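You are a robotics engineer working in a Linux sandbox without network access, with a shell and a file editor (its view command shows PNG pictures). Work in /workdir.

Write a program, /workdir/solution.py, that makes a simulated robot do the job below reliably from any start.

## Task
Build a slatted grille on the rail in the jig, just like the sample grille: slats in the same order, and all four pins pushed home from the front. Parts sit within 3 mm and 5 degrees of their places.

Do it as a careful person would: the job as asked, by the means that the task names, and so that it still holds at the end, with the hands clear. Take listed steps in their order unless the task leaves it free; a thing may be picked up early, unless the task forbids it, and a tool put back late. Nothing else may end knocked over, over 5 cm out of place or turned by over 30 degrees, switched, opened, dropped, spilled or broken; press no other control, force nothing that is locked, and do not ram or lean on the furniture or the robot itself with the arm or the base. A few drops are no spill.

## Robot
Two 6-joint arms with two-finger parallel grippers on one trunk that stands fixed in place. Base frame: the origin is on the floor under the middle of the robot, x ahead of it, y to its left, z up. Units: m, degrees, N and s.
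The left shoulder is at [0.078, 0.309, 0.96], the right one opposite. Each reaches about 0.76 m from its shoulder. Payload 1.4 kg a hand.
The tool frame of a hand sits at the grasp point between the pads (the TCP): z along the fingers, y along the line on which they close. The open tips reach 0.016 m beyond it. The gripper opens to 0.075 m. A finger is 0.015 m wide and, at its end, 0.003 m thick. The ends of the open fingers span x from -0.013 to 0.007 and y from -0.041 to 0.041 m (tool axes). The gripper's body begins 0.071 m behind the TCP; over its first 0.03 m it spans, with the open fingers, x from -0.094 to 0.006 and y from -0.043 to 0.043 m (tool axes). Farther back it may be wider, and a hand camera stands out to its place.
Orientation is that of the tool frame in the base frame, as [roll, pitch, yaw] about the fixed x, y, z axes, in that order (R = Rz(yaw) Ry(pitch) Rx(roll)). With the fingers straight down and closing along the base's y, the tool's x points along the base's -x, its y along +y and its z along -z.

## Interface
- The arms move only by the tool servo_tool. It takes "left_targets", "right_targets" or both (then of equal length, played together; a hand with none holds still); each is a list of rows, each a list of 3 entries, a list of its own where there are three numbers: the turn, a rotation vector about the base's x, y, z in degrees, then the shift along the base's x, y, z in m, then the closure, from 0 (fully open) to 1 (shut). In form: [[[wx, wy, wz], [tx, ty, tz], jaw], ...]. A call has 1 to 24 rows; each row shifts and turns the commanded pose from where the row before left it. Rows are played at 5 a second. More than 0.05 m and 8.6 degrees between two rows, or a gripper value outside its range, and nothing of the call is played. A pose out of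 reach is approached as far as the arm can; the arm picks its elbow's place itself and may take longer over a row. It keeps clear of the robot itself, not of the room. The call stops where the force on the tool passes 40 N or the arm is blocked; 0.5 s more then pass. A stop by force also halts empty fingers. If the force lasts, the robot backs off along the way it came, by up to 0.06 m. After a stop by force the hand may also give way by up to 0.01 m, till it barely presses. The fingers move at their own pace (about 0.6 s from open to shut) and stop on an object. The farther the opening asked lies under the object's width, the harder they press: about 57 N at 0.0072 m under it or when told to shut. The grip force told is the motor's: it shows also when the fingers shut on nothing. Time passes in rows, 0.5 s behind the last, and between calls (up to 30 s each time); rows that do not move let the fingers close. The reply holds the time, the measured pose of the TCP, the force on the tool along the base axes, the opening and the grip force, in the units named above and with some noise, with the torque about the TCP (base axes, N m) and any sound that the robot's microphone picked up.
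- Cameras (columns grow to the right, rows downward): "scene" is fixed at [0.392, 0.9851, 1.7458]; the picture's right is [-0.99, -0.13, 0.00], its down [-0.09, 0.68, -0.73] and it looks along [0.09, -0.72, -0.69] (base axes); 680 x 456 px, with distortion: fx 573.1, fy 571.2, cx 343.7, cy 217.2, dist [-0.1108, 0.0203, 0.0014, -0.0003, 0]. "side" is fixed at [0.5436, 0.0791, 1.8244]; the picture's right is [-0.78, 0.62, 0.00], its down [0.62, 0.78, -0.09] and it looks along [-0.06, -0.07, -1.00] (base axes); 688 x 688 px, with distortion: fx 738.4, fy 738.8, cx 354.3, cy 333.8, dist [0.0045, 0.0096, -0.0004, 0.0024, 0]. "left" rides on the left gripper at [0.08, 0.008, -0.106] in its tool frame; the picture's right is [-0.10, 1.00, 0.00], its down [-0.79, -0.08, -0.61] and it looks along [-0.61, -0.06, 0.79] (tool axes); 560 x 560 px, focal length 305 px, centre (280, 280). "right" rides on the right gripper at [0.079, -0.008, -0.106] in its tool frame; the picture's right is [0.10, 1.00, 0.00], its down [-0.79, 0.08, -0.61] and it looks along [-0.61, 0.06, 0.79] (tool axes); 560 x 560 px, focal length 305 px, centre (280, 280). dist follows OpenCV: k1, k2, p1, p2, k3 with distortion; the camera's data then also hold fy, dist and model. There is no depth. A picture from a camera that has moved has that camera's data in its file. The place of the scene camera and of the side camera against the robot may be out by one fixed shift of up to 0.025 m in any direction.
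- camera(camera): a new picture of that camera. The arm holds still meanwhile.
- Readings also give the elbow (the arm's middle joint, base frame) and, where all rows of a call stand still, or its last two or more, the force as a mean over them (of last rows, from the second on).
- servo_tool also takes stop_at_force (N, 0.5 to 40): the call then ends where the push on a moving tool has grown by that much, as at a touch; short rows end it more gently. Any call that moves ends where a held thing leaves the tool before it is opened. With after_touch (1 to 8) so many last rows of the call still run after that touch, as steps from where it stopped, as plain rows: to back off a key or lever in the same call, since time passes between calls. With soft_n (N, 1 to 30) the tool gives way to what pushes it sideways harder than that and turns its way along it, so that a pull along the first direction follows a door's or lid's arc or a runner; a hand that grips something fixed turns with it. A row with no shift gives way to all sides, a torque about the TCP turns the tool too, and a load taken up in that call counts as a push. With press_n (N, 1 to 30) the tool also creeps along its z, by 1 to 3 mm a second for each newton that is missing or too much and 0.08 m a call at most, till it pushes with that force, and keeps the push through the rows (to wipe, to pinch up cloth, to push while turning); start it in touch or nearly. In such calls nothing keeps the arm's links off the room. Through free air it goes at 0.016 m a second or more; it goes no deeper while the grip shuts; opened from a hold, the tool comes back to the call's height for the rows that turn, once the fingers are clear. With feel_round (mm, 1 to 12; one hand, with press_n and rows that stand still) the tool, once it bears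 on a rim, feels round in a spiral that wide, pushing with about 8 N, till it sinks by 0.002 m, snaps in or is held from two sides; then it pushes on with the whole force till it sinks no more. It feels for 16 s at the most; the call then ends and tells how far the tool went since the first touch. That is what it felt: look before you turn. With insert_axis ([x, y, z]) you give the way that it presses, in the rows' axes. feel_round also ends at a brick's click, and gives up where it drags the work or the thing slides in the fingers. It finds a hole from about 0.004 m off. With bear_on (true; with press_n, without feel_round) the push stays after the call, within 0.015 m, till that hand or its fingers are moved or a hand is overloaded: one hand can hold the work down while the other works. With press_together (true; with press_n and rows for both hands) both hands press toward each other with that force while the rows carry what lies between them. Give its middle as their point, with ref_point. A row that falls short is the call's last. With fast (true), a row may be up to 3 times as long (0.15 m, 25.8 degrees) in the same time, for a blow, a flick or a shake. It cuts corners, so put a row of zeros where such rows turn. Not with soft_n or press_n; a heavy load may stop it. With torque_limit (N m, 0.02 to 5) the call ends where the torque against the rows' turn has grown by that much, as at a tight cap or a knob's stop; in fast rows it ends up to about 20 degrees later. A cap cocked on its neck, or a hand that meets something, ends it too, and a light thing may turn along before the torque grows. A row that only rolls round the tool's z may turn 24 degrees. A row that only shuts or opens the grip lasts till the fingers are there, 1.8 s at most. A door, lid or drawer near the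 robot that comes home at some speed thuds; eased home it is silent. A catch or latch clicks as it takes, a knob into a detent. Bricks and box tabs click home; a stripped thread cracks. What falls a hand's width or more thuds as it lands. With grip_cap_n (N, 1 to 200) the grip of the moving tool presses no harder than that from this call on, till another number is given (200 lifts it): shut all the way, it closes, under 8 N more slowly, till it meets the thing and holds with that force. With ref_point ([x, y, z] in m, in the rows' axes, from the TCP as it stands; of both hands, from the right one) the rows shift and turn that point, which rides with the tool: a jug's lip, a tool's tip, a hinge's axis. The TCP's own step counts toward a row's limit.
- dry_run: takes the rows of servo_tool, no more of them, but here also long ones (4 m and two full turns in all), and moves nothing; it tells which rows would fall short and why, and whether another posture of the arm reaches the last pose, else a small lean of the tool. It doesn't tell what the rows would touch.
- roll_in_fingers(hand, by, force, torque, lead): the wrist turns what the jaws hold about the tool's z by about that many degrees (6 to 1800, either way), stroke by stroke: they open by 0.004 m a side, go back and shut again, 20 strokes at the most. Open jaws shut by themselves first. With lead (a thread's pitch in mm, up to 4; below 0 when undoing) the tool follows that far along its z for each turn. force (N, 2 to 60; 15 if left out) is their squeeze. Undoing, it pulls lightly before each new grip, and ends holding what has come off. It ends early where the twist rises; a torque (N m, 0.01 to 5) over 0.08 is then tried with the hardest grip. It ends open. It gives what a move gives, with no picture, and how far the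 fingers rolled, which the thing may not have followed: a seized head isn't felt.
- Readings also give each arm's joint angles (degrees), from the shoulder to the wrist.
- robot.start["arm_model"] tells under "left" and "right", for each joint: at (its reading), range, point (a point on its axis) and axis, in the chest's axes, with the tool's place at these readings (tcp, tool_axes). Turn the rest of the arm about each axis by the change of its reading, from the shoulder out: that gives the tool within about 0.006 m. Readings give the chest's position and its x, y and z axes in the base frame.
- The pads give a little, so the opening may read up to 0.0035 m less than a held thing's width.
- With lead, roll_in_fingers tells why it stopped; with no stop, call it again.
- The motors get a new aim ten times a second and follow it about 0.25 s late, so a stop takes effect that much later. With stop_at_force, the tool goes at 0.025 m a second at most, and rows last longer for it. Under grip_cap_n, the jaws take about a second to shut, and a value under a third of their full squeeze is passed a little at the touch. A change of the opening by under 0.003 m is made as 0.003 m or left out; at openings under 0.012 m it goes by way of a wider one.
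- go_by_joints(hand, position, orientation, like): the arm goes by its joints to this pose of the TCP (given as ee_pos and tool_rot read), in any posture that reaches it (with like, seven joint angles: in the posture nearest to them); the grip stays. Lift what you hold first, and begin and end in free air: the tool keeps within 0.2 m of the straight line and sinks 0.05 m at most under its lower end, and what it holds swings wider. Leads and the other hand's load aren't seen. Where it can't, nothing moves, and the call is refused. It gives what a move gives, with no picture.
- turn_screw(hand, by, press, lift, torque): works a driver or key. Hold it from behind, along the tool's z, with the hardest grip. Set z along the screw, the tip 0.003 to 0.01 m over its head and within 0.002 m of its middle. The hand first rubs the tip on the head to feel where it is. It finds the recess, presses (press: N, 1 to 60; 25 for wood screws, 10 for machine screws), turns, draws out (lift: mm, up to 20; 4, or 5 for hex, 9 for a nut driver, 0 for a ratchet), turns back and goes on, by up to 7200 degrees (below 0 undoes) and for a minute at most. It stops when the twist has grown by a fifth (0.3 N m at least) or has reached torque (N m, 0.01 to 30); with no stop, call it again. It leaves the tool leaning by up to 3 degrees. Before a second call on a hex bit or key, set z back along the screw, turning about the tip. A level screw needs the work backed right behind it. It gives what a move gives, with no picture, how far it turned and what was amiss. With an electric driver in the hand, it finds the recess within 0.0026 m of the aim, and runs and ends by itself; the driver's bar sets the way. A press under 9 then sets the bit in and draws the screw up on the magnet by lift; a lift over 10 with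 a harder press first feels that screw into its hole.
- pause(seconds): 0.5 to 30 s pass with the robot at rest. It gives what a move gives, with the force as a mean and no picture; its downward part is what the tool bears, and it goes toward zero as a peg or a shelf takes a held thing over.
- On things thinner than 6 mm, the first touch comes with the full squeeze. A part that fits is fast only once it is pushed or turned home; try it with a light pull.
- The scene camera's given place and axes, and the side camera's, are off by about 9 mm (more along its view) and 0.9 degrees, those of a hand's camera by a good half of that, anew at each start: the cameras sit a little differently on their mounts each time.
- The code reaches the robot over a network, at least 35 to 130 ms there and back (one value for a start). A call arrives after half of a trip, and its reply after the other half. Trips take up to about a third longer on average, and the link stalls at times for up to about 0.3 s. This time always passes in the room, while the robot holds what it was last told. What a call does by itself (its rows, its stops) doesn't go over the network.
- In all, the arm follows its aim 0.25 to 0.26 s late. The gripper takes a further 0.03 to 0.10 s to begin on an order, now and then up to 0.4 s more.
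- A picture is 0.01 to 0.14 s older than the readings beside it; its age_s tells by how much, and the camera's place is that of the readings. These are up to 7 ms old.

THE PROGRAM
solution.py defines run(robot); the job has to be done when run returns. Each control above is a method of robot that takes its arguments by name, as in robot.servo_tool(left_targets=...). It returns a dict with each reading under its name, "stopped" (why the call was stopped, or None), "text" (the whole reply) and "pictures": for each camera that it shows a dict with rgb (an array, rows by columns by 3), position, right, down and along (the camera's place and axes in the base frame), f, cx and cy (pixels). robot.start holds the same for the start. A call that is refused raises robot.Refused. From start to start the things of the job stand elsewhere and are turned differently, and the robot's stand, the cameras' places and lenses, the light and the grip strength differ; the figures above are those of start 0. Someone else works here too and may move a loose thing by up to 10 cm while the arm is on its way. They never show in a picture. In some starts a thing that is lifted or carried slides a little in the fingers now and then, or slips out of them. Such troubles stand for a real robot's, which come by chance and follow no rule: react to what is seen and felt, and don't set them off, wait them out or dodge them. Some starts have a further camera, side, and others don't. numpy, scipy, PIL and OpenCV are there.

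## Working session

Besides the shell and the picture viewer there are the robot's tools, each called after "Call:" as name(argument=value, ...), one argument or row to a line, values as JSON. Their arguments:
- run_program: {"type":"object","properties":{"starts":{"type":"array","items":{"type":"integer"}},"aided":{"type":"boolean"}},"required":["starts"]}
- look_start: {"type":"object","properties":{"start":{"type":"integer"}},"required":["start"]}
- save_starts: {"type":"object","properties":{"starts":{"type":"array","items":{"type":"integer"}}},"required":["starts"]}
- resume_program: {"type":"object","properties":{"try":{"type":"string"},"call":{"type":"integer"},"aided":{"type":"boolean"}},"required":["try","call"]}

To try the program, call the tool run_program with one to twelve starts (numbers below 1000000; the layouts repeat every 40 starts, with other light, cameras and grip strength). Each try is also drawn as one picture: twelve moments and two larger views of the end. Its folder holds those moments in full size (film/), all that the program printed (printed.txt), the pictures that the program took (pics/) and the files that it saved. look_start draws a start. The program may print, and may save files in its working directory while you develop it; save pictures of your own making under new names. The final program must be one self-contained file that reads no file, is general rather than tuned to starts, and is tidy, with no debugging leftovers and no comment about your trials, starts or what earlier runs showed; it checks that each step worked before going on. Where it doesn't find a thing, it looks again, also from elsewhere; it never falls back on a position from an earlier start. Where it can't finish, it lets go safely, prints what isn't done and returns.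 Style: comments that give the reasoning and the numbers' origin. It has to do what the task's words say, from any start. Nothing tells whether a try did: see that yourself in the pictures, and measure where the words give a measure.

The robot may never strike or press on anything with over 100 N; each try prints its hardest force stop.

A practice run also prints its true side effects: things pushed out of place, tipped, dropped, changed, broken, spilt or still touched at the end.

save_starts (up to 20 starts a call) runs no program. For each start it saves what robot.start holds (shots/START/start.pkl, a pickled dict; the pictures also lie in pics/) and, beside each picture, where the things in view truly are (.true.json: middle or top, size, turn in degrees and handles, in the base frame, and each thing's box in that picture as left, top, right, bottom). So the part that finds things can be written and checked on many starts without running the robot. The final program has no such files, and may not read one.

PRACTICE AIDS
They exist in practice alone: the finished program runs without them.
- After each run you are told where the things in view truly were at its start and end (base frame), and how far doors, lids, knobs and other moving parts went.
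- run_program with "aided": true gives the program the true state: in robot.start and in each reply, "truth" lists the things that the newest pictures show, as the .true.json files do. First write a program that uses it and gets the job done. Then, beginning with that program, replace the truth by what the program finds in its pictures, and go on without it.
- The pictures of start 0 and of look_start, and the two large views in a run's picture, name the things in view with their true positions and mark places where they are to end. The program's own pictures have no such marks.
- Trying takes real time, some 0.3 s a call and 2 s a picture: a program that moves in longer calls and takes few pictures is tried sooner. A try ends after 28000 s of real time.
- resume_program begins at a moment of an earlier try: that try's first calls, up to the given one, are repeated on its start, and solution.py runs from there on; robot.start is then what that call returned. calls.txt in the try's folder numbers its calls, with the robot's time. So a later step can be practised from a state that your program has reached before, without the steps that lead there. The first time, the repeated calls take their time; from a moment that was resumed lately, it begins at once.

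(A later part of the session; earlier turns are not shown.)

```bash
cd /workdir; ./rg 048_start381 828 900 220; ./rg 048_start381 944 975 220
```

```text
[828] pic r cam [-0.2 0.2 -0.1 0. -0. 0. ] st:0.95 st:1.00 tora:0.91 besl:0.98 besl:1.00 besl:0.99 whsl:0.99 whsl:1.00 whsl:0.98 wasl:1.00 pi:0.96 pi:0.96
[828] gauge -0.1 -0.2
[828] PROUD pin 0.93 [[-0.2, -0.7, -0.5]]
[828] SET pin
[828] CHECKPOINT part
[828] PICK pin left 4.1 [ -1.2 -4.3 16.5 -125.6 -96.4 -33.7] [-22. -29. 58. 67. 34. 80.]
[829] mv l 24 t=1653 err [0.4 1.4 0.7] F [3.0, -1.0, 0.9] w 27.9 0.1 
[830] mv l 3 t=1654 err [0.8 1.8 2.6] F [-4.0, 1.6, 0.1] w 27.9 0.0 
[831] pic l cam [ 0.1 -2.8 -0.4 0.1 0.2 -0.2] pi:0.83 pi:0.78
[832] mv l 14 t=1658 err [-0.7 -1.2 -0.7] F [-7.5, 3.5, 1.9] w 27.9 0.1 
[832] settle [-1.3 -3.4 -0.9]
[833] mv l 9 t=1660 err [-0.5 -1.1 -1.7] F [0.9, 0.4, -0.9] w 27.9 0.1 
[833] settle [ 0.3 0.9 -1.1]
[834] mv l 1 t=1661 err [ 0.1 -1.4 -1.8] F [1.1, -0.9, 0.3] w 11.5 60.0 
[835] mv l 7 t=1663 err [-3. -0.1 -6.9] F [-0.3, 0.8, 0.0] w 11.5 59.8 
[836] pic l cam [-0.1 -2. 0.6 0. 0.1 -0.1] pi:0.85 pi:0.65
[836] HELD left 0 2.4
[837] mv l 20 t=1678 err [1.3 1. 1.2] F [0.0, -0.5, 1.0] w 11.5 60.2 
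[837] view right cost 11.2
[838] mv r 12 t=1684 err [-0.7 -0.1 -0.6] F [2.9, -0.2, 0.1] w 5.0 0.1 
[840] pic l cam [ 0.5 -0.7 -0. 0.1 0.1 0.1] ji:0.88 st:0.92 besl:1.00 besl:1.00 besl:1.00 whsl:0.95 whsl:1.00 wasl:1.00 pi:0.85
[840] pic r cam [-0.2 -0.7 -1.8 0.2 -0.2 0.1] ji:0.93 st:0.90 st:0.99 tora:1.00 besl:0.96 besl:0.99 besl:0.98 besl:1.00 besl:1.00 whsl:1.00 whsl:0.86 whsl:0.92 whsl:0.96 wasl:1.00 wasl:0.98 pi:1.00 pi:1.00
[841] mv l 12 t=1688 err [-0.9 0. -1.4] F [-0.5, -0.3, 0.2] w 11.5 60.3 
[841] settle [-1. -0.4 -1.1]
[843] pic l cam [-1.2 -0.5 -1. 0.1 -0.2 -0. ] ji:0.89 st:0.88 besl:0.99 besl:1.00 besl:1.00 whsl:0.98 whsl:1.00 whsl:1.00 wasl:1.00 pi:0.96
[843] pic r cam [-0.1 -0. -0.4 0. -0.1 0. ] ji:0.90 st:0.96 st:0.99 tora:1.00 besl:0.98 besl:0.93 besl:0.98 besl:1.00 besl:1.00 whsl:1.00 whsl:0.95 whsl:0.92 whsl:0.94 wasl:1.00 wasl:0.95 pi:1.00 pi:1.00
[843] AIM [-8.6 -2.3 -1.9] [-8.6 -2.3 -1.9]
[844] mv l 9 t=1692 err [-1.5 -0.1 -1.9] F [-1.6, 0.2, 0.3] w 11.5 60.1 
[844] settle [-0.6 0.9 -1.6]
[845] mv l 24 t=1697 err [-3.2 1.2 -6.6] F [3.0, -2.4, -1.5] w 11.5 60.3 
[846] mv l 22 t=1702 err [-3.4 -1.1 -3.8] F [1.2, -0.6, -2.1] w 11.5 59.5 
[848] pic l cam [ 0.6 -0.7 -0. 0.1 0.1 0. ] ji:0.90 besl:1.00 besl:0.99 besl:1.00 besl:1.00 whsl:0.99 whsl:0.93 whsl:0.95 wasl:1.00 pi:0.95
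[848] pic r cam [-0.1 -0. -0.3 0. -0. 0. ] ji:0.86 st:1.00 st:0.90 tora:0.99 besl:0.96 besl:1.00 besl:0.99 besl:1.00 besl:0.98 whsl:0.98 whsl:0.98 whsl:0.83 whsl:0.94 wasl:1.00 wasl:0.97 pi:0.85 pi:1.00
[848] RUB 0 [ 4.9 -1.2 1.8] [ 4.9 -1.2 1.8] [ 4.9 -1.1 1.3]
[849] mv l 24 t=1709 err [ 0.5 1.3 -1.4] F [-2.6, 5.4, 0.8] w 11.5 60.2 
[850] mv l 22 t=1714 err [ 0.6 -0.7 0.4] F [-1.6, 1.3, 2.9] w 11.5 60.3 
[852] pic l cam [-0.5 0. -0.3 -0. -0.1 0. ] ji:0.88 besl:0.99 besl:1.00 besl:1.00 whsl:1.00 whsl:1.00 whsl:1.00 wasl:0.98 pi:0.29
[852] pic r cam [ 0.1 -0. 0. 0. -0. 0. ] ji:0.88 st:0.95 st:0.83 tora:1.00 besl:0.94 besl:0.95 besl:1.00 besl:0.92 besl:0.99 whsl:0.98 whsl:0.92 whsl:0.89 whsl:0.88 wasl:1.00 wasl:0.99 pi:0.88
[852] confirm pin 0.25 0.66 [-7.4 -0. -8.4 1.1 2.4 -0.3]
[852] pic l cam [ 0. -0. 0. -0. -0. 0.] ji:0.85 besl:1.00 besl:1.00 besl:1.00 whsl:0.99 whsl:1.00 whsl:1.00 wasl:0.92 pi:0.60
[852] pic r cam [-0. -0. 0. 0. -0. 0.] ji:0.89 st:0.94 st:0.81 tora:1.00 besl:0.94 besl:0.94 besl:1.00 besl:0.95 besl:0.98 whsl:0.99 whsl:0.91 whsl:0.91 whsl:0.88 wasl:1.00 wasl:0.98 pi:0.89
[852] RUB 1 [22.1 -1. -7.4] [22.1 -1. -7.4] [22.1 -1.2 -6.8]
[853] mv l 13 t=1721 err [-1.2 -0.7 -2.3] F [0.0, 0.0, -0.5] w 11.5 60.3 
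[853] settle [-0.8 -0.3 -2.2]
[854] mv l 9 t=1723 err [-1.4 -1. -2.2] F [0.3, 1.0, -0.2] w 11.5 59.8 
[854] settle [-0.9 -0.8 -0.9]
[856] pic l cam [ 0.3 -0.4 0. 0.1 0.1 -0. ] ji:0.86 st:0.85 besl:1.00 besl:1.00 besl:1.00 whsl:0.99 whsl:0.93 whsl:0.99 wasl:1.00 pi:0.19 pi:0.83
[856] pic r cam [-0.2 0.1 -0.2 0. -0. -0. ] ji:0.93 st:0.99 st:0.99 tora:1.00 besl:0.97 besl:0.94 besl:1.00 besl:1.00 besl:0.99 whsl:0.99 whsl:0.88 whsl:0.95 whsl:0.99 wasl:1.00 wasl:0.97 pi:0.49 pi:1.00
[856] confirm pin 0.39 0.88 [ 6.7 -0.4 9. -0.1 -2.3 -0.1]
[856] pic l cam [-0. -0. 0. -0. 0. -0.] ji:0.88 st:0.85 besl:1.00 besl:1.00 besl:1.00 whsl:0.99 whsl:0.91 whsl:0.99 wasl:1.00 pi:0.92 pi:0.83
[856] pic r cam [-0. 0. -0. 0. 0. -0.] ji:0.92 st:0.99 st:0.99 tora:1.00 besl:0.98 besl:0.94 besl:1.00 besl:1.00 besl:1.00 whsl:0.99 whsl:0.90 whsl:0.95 whsl:0.97 wasl:1.00 wasl:0.98 pi:1.00 pi:1.00
[856] AIM [-15.4 -0.4 6.3] [-15.4 -0.4 6.3]
[857] mv l 10 t=1728 err [-1.9 0.1 -3.2] F [-0.9, -0.4, -0.6] w 11.5 60.3 
[857] settle [-1.5 0.1 -1.6]
[858] mv l 9 t=1731 err [-0.9 -0.9 -1.9] F [-1.2, 1.0, 0.8] w 11.5 60.1 
[858] settle [ 0.4 -0.8 0.4]
[859] mv l 24 t=1736 err [-4.9 -1.6 -6.3] F [3.9, -4.1, -1.5] w 11.5 60.1 
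[860] mv l 22 t=1741 err [-8.8 0.1 -7.1] F [-0.8, 0.4, 2.1] w 11.5 59.8 
[862] pic l cam [-1.5 -0.2 -1. 0. -0.3 0. ] ji:0.87 besl:0.99 besl:1.00 besl:1.00 whsl:1.00 whsl:1.00 whsl:1.00 wasl:0.99 pi:0.96
[862] pic r cam [-0.2 0.1 -0.2 0. -0. -0. ] ji:0.89 st:0.99 st:0.97 tora:0.99 besl:0.99 besl:0.94 besl:1.00 besl:0.92 besl:0.99 whsl:1.00 whsl:0.94 whsl:0.92 whsl:0.99 wasl:1.00 wasl:0.99 pi:0.89 pi:1.00
[862] RUB 2 [-0.2 -1.5 3.7] [-0.2 -1.5 3.7] [-0.2 -1.3 3.5]
[863] mv l 10 t=1745 err [-1.5 -0.8 -1.7] F [-0.9, 1.6, -0.7] w 11.5 59.8 
[863] settle [0.7 0.3 0.8]
[865] pic l cam [ 0.4 0. 0.2 0. 0.1 -0. ] ji:0.85 besl:1.00 besl:1.00 besl:1.00 whsl:1.00 whsl:1.00 whsl:0.99 wasl:1.00 pi:0.95
[865] pic r cam [-0.1 0.1 -0.2 0. -0. -0. ] ji:0.89 st:1.00 st:0.98 tora:0.99 besl:0.96 besl:0.91 besl:0.89 besl:0.74 besl:0.99 whsl:1.00 whsl:0.97 whsl:0.94 whsl:0.84 wasl:1.00 wasl:0.99 pi:0.84 pi:1.00
[865] AIM [-5.2 1.2 0.8] [-5.2 1.2 0.8]
[866] mv l 9 t=1749 err [-0.9 -2.1 -0.8] F [0.0, 0.7, 1.7] w 11.5 60.3 
[866] settle [ 0.5 -2. 1.5]
[867] mv l 9 t=1752 err [-0.8 -0.4 -2. ] F [1.0, -2.8, -1.4] w 11.5 60.1 
[867] settle [ 0.3 1. -0.6]
[868] mv l 24 t=1757 err [-4.6 -0.2 -7.4] F [1.1, 1.0, -5.3] w 11.5 59.3 
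[869] mv l 22 t=1762 err [-3. -1.3 -6.2] F [-0.3, -0.3, -2.1] w 11.5 60.0 
[871] pic l cam [-0.6 -0.4 -0.5 0.1 -0.1 0. ] ji:0.88 besl:1.00 besl:0.98 besl:1.00 besl:1.00 whsl:1.00 whsl:1.00 whsl:0.99 wasl:0.99 pi:0.95
[871] pic r cam [-0.2 0.1 -0.8 0. -0.1 -0. ] ji:0.84 st:0.97 st:0.92 tora:0.98 besl:0.99 besl:0.98 besl:0.97 besl:0.95 besl:1.00 whsl:1.00 whsl:0.88 whsl:0.95 whsl:0.86 wasl:1.00 wasl:0.98 pi:0.97 pi:1.00
[871] RUB 3 [ 5.6 -0.4 1.5] [ 5.6 -0.4 1.5] [ 5.6 -0.3 1.4]
[872] mv l 24 t=1769 err [ 0.1 -2.5 -2.8] F [1.8, -1.3, 0.6] w 11.5 59.6 
[873] mv l 22 t=1774 err [-1.2 -3.4 -1.7] F [0.1, 0.3, -1.1] w 11.5 59.8 
[875] pic l cam [-0.1 -0.1 -0.1 0. -0. -0. ] ji:0.90 besl:0.99 besl:1.00 besl:1.00 whsl:1.00 whsl:1.00 whsl:1.00 wasl:1.00 pi:0.28
[875] pic r cam [ 0.1 0. -0.1 -0. -0. 0. ] ji:0.90 st:0.92 st:0.88 tora:1.00 besl:0.99 besl:0.96 besl:0.99 besl:0.90 besl:1.00 whsl:1.00 whsl:0.91 whsl:0.98 whsl:0.97 wasl:1.00 wasl:0.98 pi:1.00
[875] confirm pin 0.24 0.6 [ -4.7 -0.5 -8.6 -0.6 -13.1 -1. ]
[875] pic l cam [ 0. -0. 0.1 -0. 0. -0. ] ji:0.86 besl:1.00 besl:1.00 besl:1.00 whsl:1.00 whsl:1.00 whsl:1.00 wasl:0.95 pi:0.75
[875] pic r cam [-0. 0. -0. -0. -0. 0.] ji:0.88 st:0.97 st:0.87 tora:1.00 besl:0.98 besl:0.93 besl:1.00 besl:0.85 besl:1.00 whsl:1.00 whsl:0.91 whsl:0.99 whsl:1.00 wasl:1.00 wasl:0.98 pi:0.99
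[875] RUB 4 [21.4 -0.9 -0.1] [21.4 -0.9 -0.1] [21.8 -0.6 -3.9]
[876] mv l 13 t=1780 err [-21.8 -1.4 -3. ] F [-14.5, 4.1, 0.9] w 11.5 59.9 
[877] mv l 1 t=1781 err [-24.2 0.6 -3. ] F [-14.1, 3.5, 5.0] w 19.2 0.0 
[878] mv l 1 t=1782 err [-24.3 0.7 -3.1] F [-14.0, 2.0, 3.6] w 19.2 0.1 
[879] mv l 7 t=1784 err [-0.2 -2.1 -4.7] F [1.4, -1.8, -0.5] w 19.5 0.1 
[880] mv l 1 t=1785 err [-0.7 -2.4 -4.7] F [0.7, 1.0, 0.2] w 0.0 40.1 
[881] pic l cam [ 0.5 -0.6 0. 0. 0.1 -0. ] ji:0.92 besl:1.00 besl:1.00 besl:1.00 whsl:0.96 whsl:1.00 whsl:0.97 wasl:0.99 pi:0.96
[882] pic r cam [-0.1 0.1 -0.2 0. 0. -0. ] ji:0.88 st:0.98 st:0.95 tora:1.00 besl:0.96 besl:1.00 besl:1.00 besl:1.00 besl:1.00 whsl:1.00 whsl:0.83 whsl:0.96 whsl:0.85 wasl:1.00 wasl:0.99 pi:0.79 pi:1.00
[882] gauge -0.1 -0.1
[882] PROUD pin 0.72 [[-0.1, 0.5, -0.1]]
[882] PUSH left 4.8 [ 0.88 -0.05 -0.47] [-45. -64. 127. -28. 36. -45.]
[883] mv l 8 t=1789 err [-1.4 -1. -1.6] F [-0.8, 0.7, 2.4] w 0.0 40.8 
[884] pic l cam [ 0.4 -0.8 0.1 0.1 0. 0. ] ji:0.91 besl:0.92 besl:1.00 besl:0.87 besl:1.00 besl:1.00 whsl:1.00 whsl:0.86 whsl:0.86 whsl:0.87 wasl:1.00 wasl:0.99 pi:0.91
[885] mv l 11 t=1793 err [-1.2 -2.1 -2.4] F [-0.4, 0.8, 1.8] w 0.0 40.2 
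[885] settle [-1.2 -2.2 -2.3]
[886] mv l 9 t=1796 err [-0.8 -1.2 -2.6] F [-0.8, 1.4, -0.8] w 0.0 40.2 
[886] settle [-0.1 0.2 -1.2]
[887] mv l 2 t=1796 err [-1.6 -1.4 -2.7] F [-0.9, 1.5, 0.0] w 0.0 40.7 
[887] STEER 2.4 [ 1.5 -0. -1.3]
[888] mv l 2 t=1798 err [-0.8 -2.1 -2.5] F [2.6, -2.6, -3.2] w 0.0 40.3 
[888] STEER 4.7 [ 4.7 -0.6 -0.3]
[889] mv l 2 t=1798 err [-1.6 -1.1 -2.9] F [-1.3, 0.4, -1.1] w 0.0 40.1 
[889] STEER 7.1 [ 6.3 0.7 -0.5]
[890] mv l 13 t=1802 err [ 1.3 -2.8 1.1] F [0.0, -0.8, 1.1] w 0.0 40.2 
[890] PUSHED [ 2.1 -1.5 3.7]
[891] mv l 4 t=1803 err [ 0.1 -1.1 -3.1] F [1.4, -0.5, -1.5] w 0.0 40.4 
[892] mv l 2 t=1804 err [ 0.6 -1.4 -4.4] F [0.3, -0.8, -2.2] w 0.0 40.8 
[893] pic l cam [ 0.4 -0.9 -0. 0.1 0. 0. ] ji:0.90 besl:1.00 besl:1.00 besl:0.92 besl:0.99 besl:1.00 whsl:1.00 whsl:0.93 whsl:0.99 whsl:0.96 wasl:1.00 wasl:0.96 pi:0.95
[894] pic r cam [-0.2 0.1 -0.3 0. -0. -0. ] ji:0.86 st:0.97 st:0.99 tora:1.00 besl:0.94 besl:1.00 besl:1.00 besl:1.00 besl:0.99 whsl:1.00 whsl:0.98 whsl:0.92 whsl:0.95 wasl:1.00 wasl:0.97 pi:0.74 pi:1.00
[894] confirm pin 0.68 0.8 [-0.9 -1.9 -8.4 -8.7 0.2 -2.5]
[894] gauge -0.8 -0.9
[894] PROUD pin 0.7 [[-0.8, 1.3, -0.6]]
[894] SET pin
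[894] CHECKPOINT part
[894] PICK pin left 4.9 [ -1. -3.7 16.6 -128.8 -98.8 -28.6] [-15. -34. 66. 61. 30. 88.]
[895] mv l 24 t=1813 err [-0.8 -3.5 0.4] F [-2.2, 1.5, 2.3] w 27.9 0.0 
[896] mv l 2 t=1814 err [-0.8 -2.5 0.9] F [-9.0, 3.3, 1.3] w 27.9 0.0 
[897] pic l cam [ 0.6 -1. -0.5 0.1 0.2 0. ] pi:0.94
[898] mv l 14 t=1818 err [-0.4 -2.3 -0.3] F [3.9, -1.0, -1.6] w 27.9 0.1 
[898] settle [-0.8 -2.9 -0.5]
[899] mv l 9 t=1820 err [-1.1 -1. -2.1] F [0.1, -0.9, -0.1] w 27.9 0.1 
[899] settle [-0.6 0.8 -1.8]
[900] mv l 9 t=1823 err [-1.5 -1.2 -2.1] F [-1.3, 0.6, -0.3] w 27.9 0.0 
[900] settle [-0.7 0.1 -0.7]
[944] pic r cam [-0.1 -0.4 0.1 0.1 -0. -0. ] ji:0.94 st:0.99 besl:1.00 whsl:0.92 wasl:1.00 pi:0.97
[944] gauge 0.3 0.7
[944] PROUD pin 0.87 [[0.7, -0.6, -0.3]]
[944] SET pin
[944] CHECKPOINT part
[944] view right cost 1.6
[945] mv r 19 t=1923 err [1.3 0.9 3.6] F [-0.8, -1.1, -0.4] w 5.0 0.1 
[946] pic l cam [-0.1 -0.5 -0. 0. -0. -0. ] ji:0.90 st:0.91
[947] pic r cam [ 0.3 -0.1 0.2 0. 0. -0. ] st:0.98 tora:0.94 besl:0.98 besl:1.00 whsl:1.00 wasl:1.00 pi:0.94
[947] gauge -0.4 -0.6
[947] PROUD pin 0.91 [[-0.6, -0.5, -0.7]]
[947] SET pin
[947] CHECKPOINT part
[947] view right cost 1.4
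[948] mv r 12 t=1928 err [ 1.6 2.6 -1.9] F [1.2, 0.9, 0.9] w 5.0 0.1 
[949] pic l cam [-0. -0.5 -0. 0. -0. 0. ] ji:0.89 st:0.93
[950] pic r cam [ 0.6 -0.4 -1.2 0.1 0.1 0. ] st:0.96 tora:0.99 besl:0.98 besl:0.98 whsl:1.00 wasl:1.00 pi:0.89
[950] gauge -0.6 -1.0
[950] PROUD pin 0.84 [[-1.0, 0.2, -0.1]]
[950] SET pin
[950] CHECKPOINT part
[950] view left cost 2.7
[951] mv l 7 t=1932 err [ 0.8 -3.6 0.2] F [0.9, -3.5, -1.4] w 5.9 0.0 
[952] pic l cam [-0.9 -0.5 -1.9 0.3 -0.2 -0.1] ji:0.94 st:0.97 tora:1.00 besl:0.98 besl:1.00 besl:0.99 besl:1.00 besl:1.00 whsl:1.00 whsl:0.95 whsl:0.97 whsl:1.00 wasl:0.99 wasl:1.00 pi:0.44 pi:1.00
[953] pic r cam [ 0.3 0.1 -0.4 0. 0.1 0. ] st:0.98 tora:1.00 besl:0.98 besl:0.89 whsl:1.00 wasl:1.00 pi:0.92
[953] confirm pin 0.41 0.44 [ 0.2 -0.1 0.3 0.4 -0.5 0. ]
[953] gauge -4.5 -4.6
[953] PROUD pin 0.53 [[-4.6, 0.2, 0.2]]
[953] view left cost 1.0
[954] mv l 18 t=1938 err [0. 1.1 2.2] F [-0.9, 1.1, 0.4] w 5.9 0.0 
[955] pic l cam [-0.1 -0.5 -0.6 0.1 0. -0.1] ji:0.94 st:1.00 besl:0.99 besl:0.96 besl:0.94 besl:1.00 besl:1.00 whsl:0.96 whsl:0.97 whsl:0.94 whsl:0.92 wasl:1.00 wasl:1.00 pi:0.34
[955] confirm pin 0.32 0.52 [ 1.3 2.7 -8. -5.2 -4.1 1.1]
[955] gauge -1.0 -5.9
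[955] PROUD pin 0.33 [[-5.8, 0.4, 0.1]]
[955] view left cost 1.1
[956] mv l 14 t=1943 err [0.1 0.5 0.3] F [0.3, 2.4, -1.0] w 5.9 0.1 
[957] pic l cam [ 0.1 -0.2 -0.2 0.1 -0. 0. ] ji:0.94 st:0.94 tora:1.00 besl:0.88 besl:1.00 besl:0.99 besl:1.00 besl:1.00 whsl:1.00 whsl:0.98 whsl:0.95 whsl:1.00 wasl:0.99 wasl:0.91 pi:0.41
[957] confirm pin 0.38 0.36 [-0.7 -0.4 -0.5 -0.8 -1. 0. ]
[957] gauge -4.0 -8.7
[957] PROUD pin 0.45 [[-8.7, -0.7, 0.7]]
[957] TROUBLE the pin is not where it was add>see_home>proud>lose
[957] CHECKPOINT trouble
[957] view left cost 2.5
[958] mv l 19 t=1949 err [-0.3 -0.8 -1.3] F [0.8, -1.5, -1.8] w 5.9 0.1 
[958] view left cost 2.4
[959] mv l 24 t=1955 err [ 0.7 -0.9 1.5] F [-3.6, -1.0, 3.5] w 5.9 0.1 
[960] mv l 8 t=1958 err [ 0.4 -0.7 1.7] F [0.6, -0.8, 0.5] w 5.9 0.0 
[961] pic l cam [ 0.1 -1.8 -0.6 0.2 -0. 0.2] ji:0.95 whsl:1.00
[961] view left cost 3.6
[962] mv l 24 t=1968 err [-2. 1.1 -1.7] F [-1.0, -0.8, -4.7] w 5.9 0.0 
[963] mv l 24 t=1973 err [0.4 0.9 2.5] F [1.2, -3.5, -0.5] w 5.9 0.0 
[964] mv l 24 t=1978 err [-0.3 0.6 1. ] F [-1.8, 6.4, 1.9] w 5.9 0.1 
[965] mv l 4 t=1980 err [0.3 1. 0.6] F [-0.1, 2.6, 0.1] w 5.9 0.2 
[966] pic l cam [-0.4 -2. -0.9 0.2 0. -0.2] ji:0.94 st:0.83 st:0.99 besl:0.91 besl:1.00 whsl:1.00 whsl:0.98 wasl:1.00 pi:0.91
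[966] part pin 0.89 [0.358 0.027 0.746]
[966] TROUBLE no way to pick up the pin bring>fetch>take_up>draw_near
[966] CHECKPOINT trouble
[966] view left cost 1.6
[967] mv l 19 t=1986 err [-1.1 -0.6 0.6] F [0.7, 0.9, 1.4] w 5.9 0.0 
[967] TROUBLE no way to pick up the pin bring>fetch>take_up>draw_near
[967] CHECKPOINT trouble
[967] view left cost 1.9
[968] mv l 4 t=1988 err [-1.7 -0.5 -1.8] F [0.5, -2.3, -0.8] w 5.9 0.0 
[968] TROUBLE no way to pick up the pin bring>fetch>take_up>draw_near
[968] CHECKPOINT trouble
[968] view left cost 1.4
[969] mv l 8 t=1990 err [0.6 1.1 1.2] F [0.3, -1.5, -1.0] w 5.9 0.0 
[969] TROUBLE no way to pick up the pin bring>fetch>take_up>draw_near
[969] CHECKPOINT trouble
[969] view left cost 1.0
[970] mv l 8 t=1993 err [-1.2 -0.3 -1.1] F [0.4, -0.5, 0.0] w 5.9 0.0 
[970] TROUBLE no way to pick up the pin bring>fetch>take_up>draw_near
[970] CHECKPOINT trouble
[970] view left cost 1.6
[971] mv l 13 t=1996 err [ 0.4 -0.1 0.2] F [0.8, -0.3, -0.5] w 5.9 0.0 
[971] TROUBLE no way to pick up the pin bring>fetch>take_up>draw_near
[971] CHECKPOINT trouble
[971] view left cost 1.4
[972] mv l 8 t=1999 err [-0. 0.6 1.7] F [-0.8, 2.7, 0.5] w 5.9 0.1 
[972] TROUBLE no way to pick up the pin bring>fetch>take_up>draw_near
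[972] CHECKPOINT trouble
[973] mv r 24 t=2016 err [ 0.6 -0.3 0.4] F [1.7, 1.2, -2.1] w 5.0 0.0 
[974] mv r 6 t=2018 err [ 0.6 -0. 0.5] F [-1.8, 1.3, -2.1] w 5.0 0.1 
[975] mv l 24 t=2024 err [ 0.4 -1.9 -0.7] F [4.5, -7.4, 1.9] w 5.9 0.0 
```

```bash
cd /workdir; cat dev/raw.py; ./py dev/raw.py 048_start381 847 848 851 852 874 875 881 882
```

```text
"raw.py run call... : the raw pictures of these calls, side by side"
import sys,glob,os,pickle,cv2,numpy as np
d='/workdir/runs/'+sys.argv[1]; rec=pickle.load(open(d+'/rec.pkl','rb'))[1]
F=sorted((f for f in glob.glob(d+'/pics/*.png') if '/000_' not in f),key=lambda f:int(os.path.basename(f).split('_')[0]))
files=dict(zip([r[0] for r in rec if r[1]=='camera'][::-1],F[::-1])); ims=[]
for n in map(int,sys.argv[2:]):
    im=np.ascontiguousarray(cv2.imread(files[n])[::-1,::-1]); cv2.putText(im,f'{n} {files[n][-9:-4]}',(5,20),0,.7,(0,255,255),2); ims.append(im)
c=3 if len(ims)>4 else 2 if len(ims)!=3 else 3
while len(ims)%c: ims.append(ims[0]*0)
cv2.imwrite('/workdir/dev/a.png',np.vstack([np.hstack(ims[i:i+c]) for i in range(0,len(ims),c)]))
```

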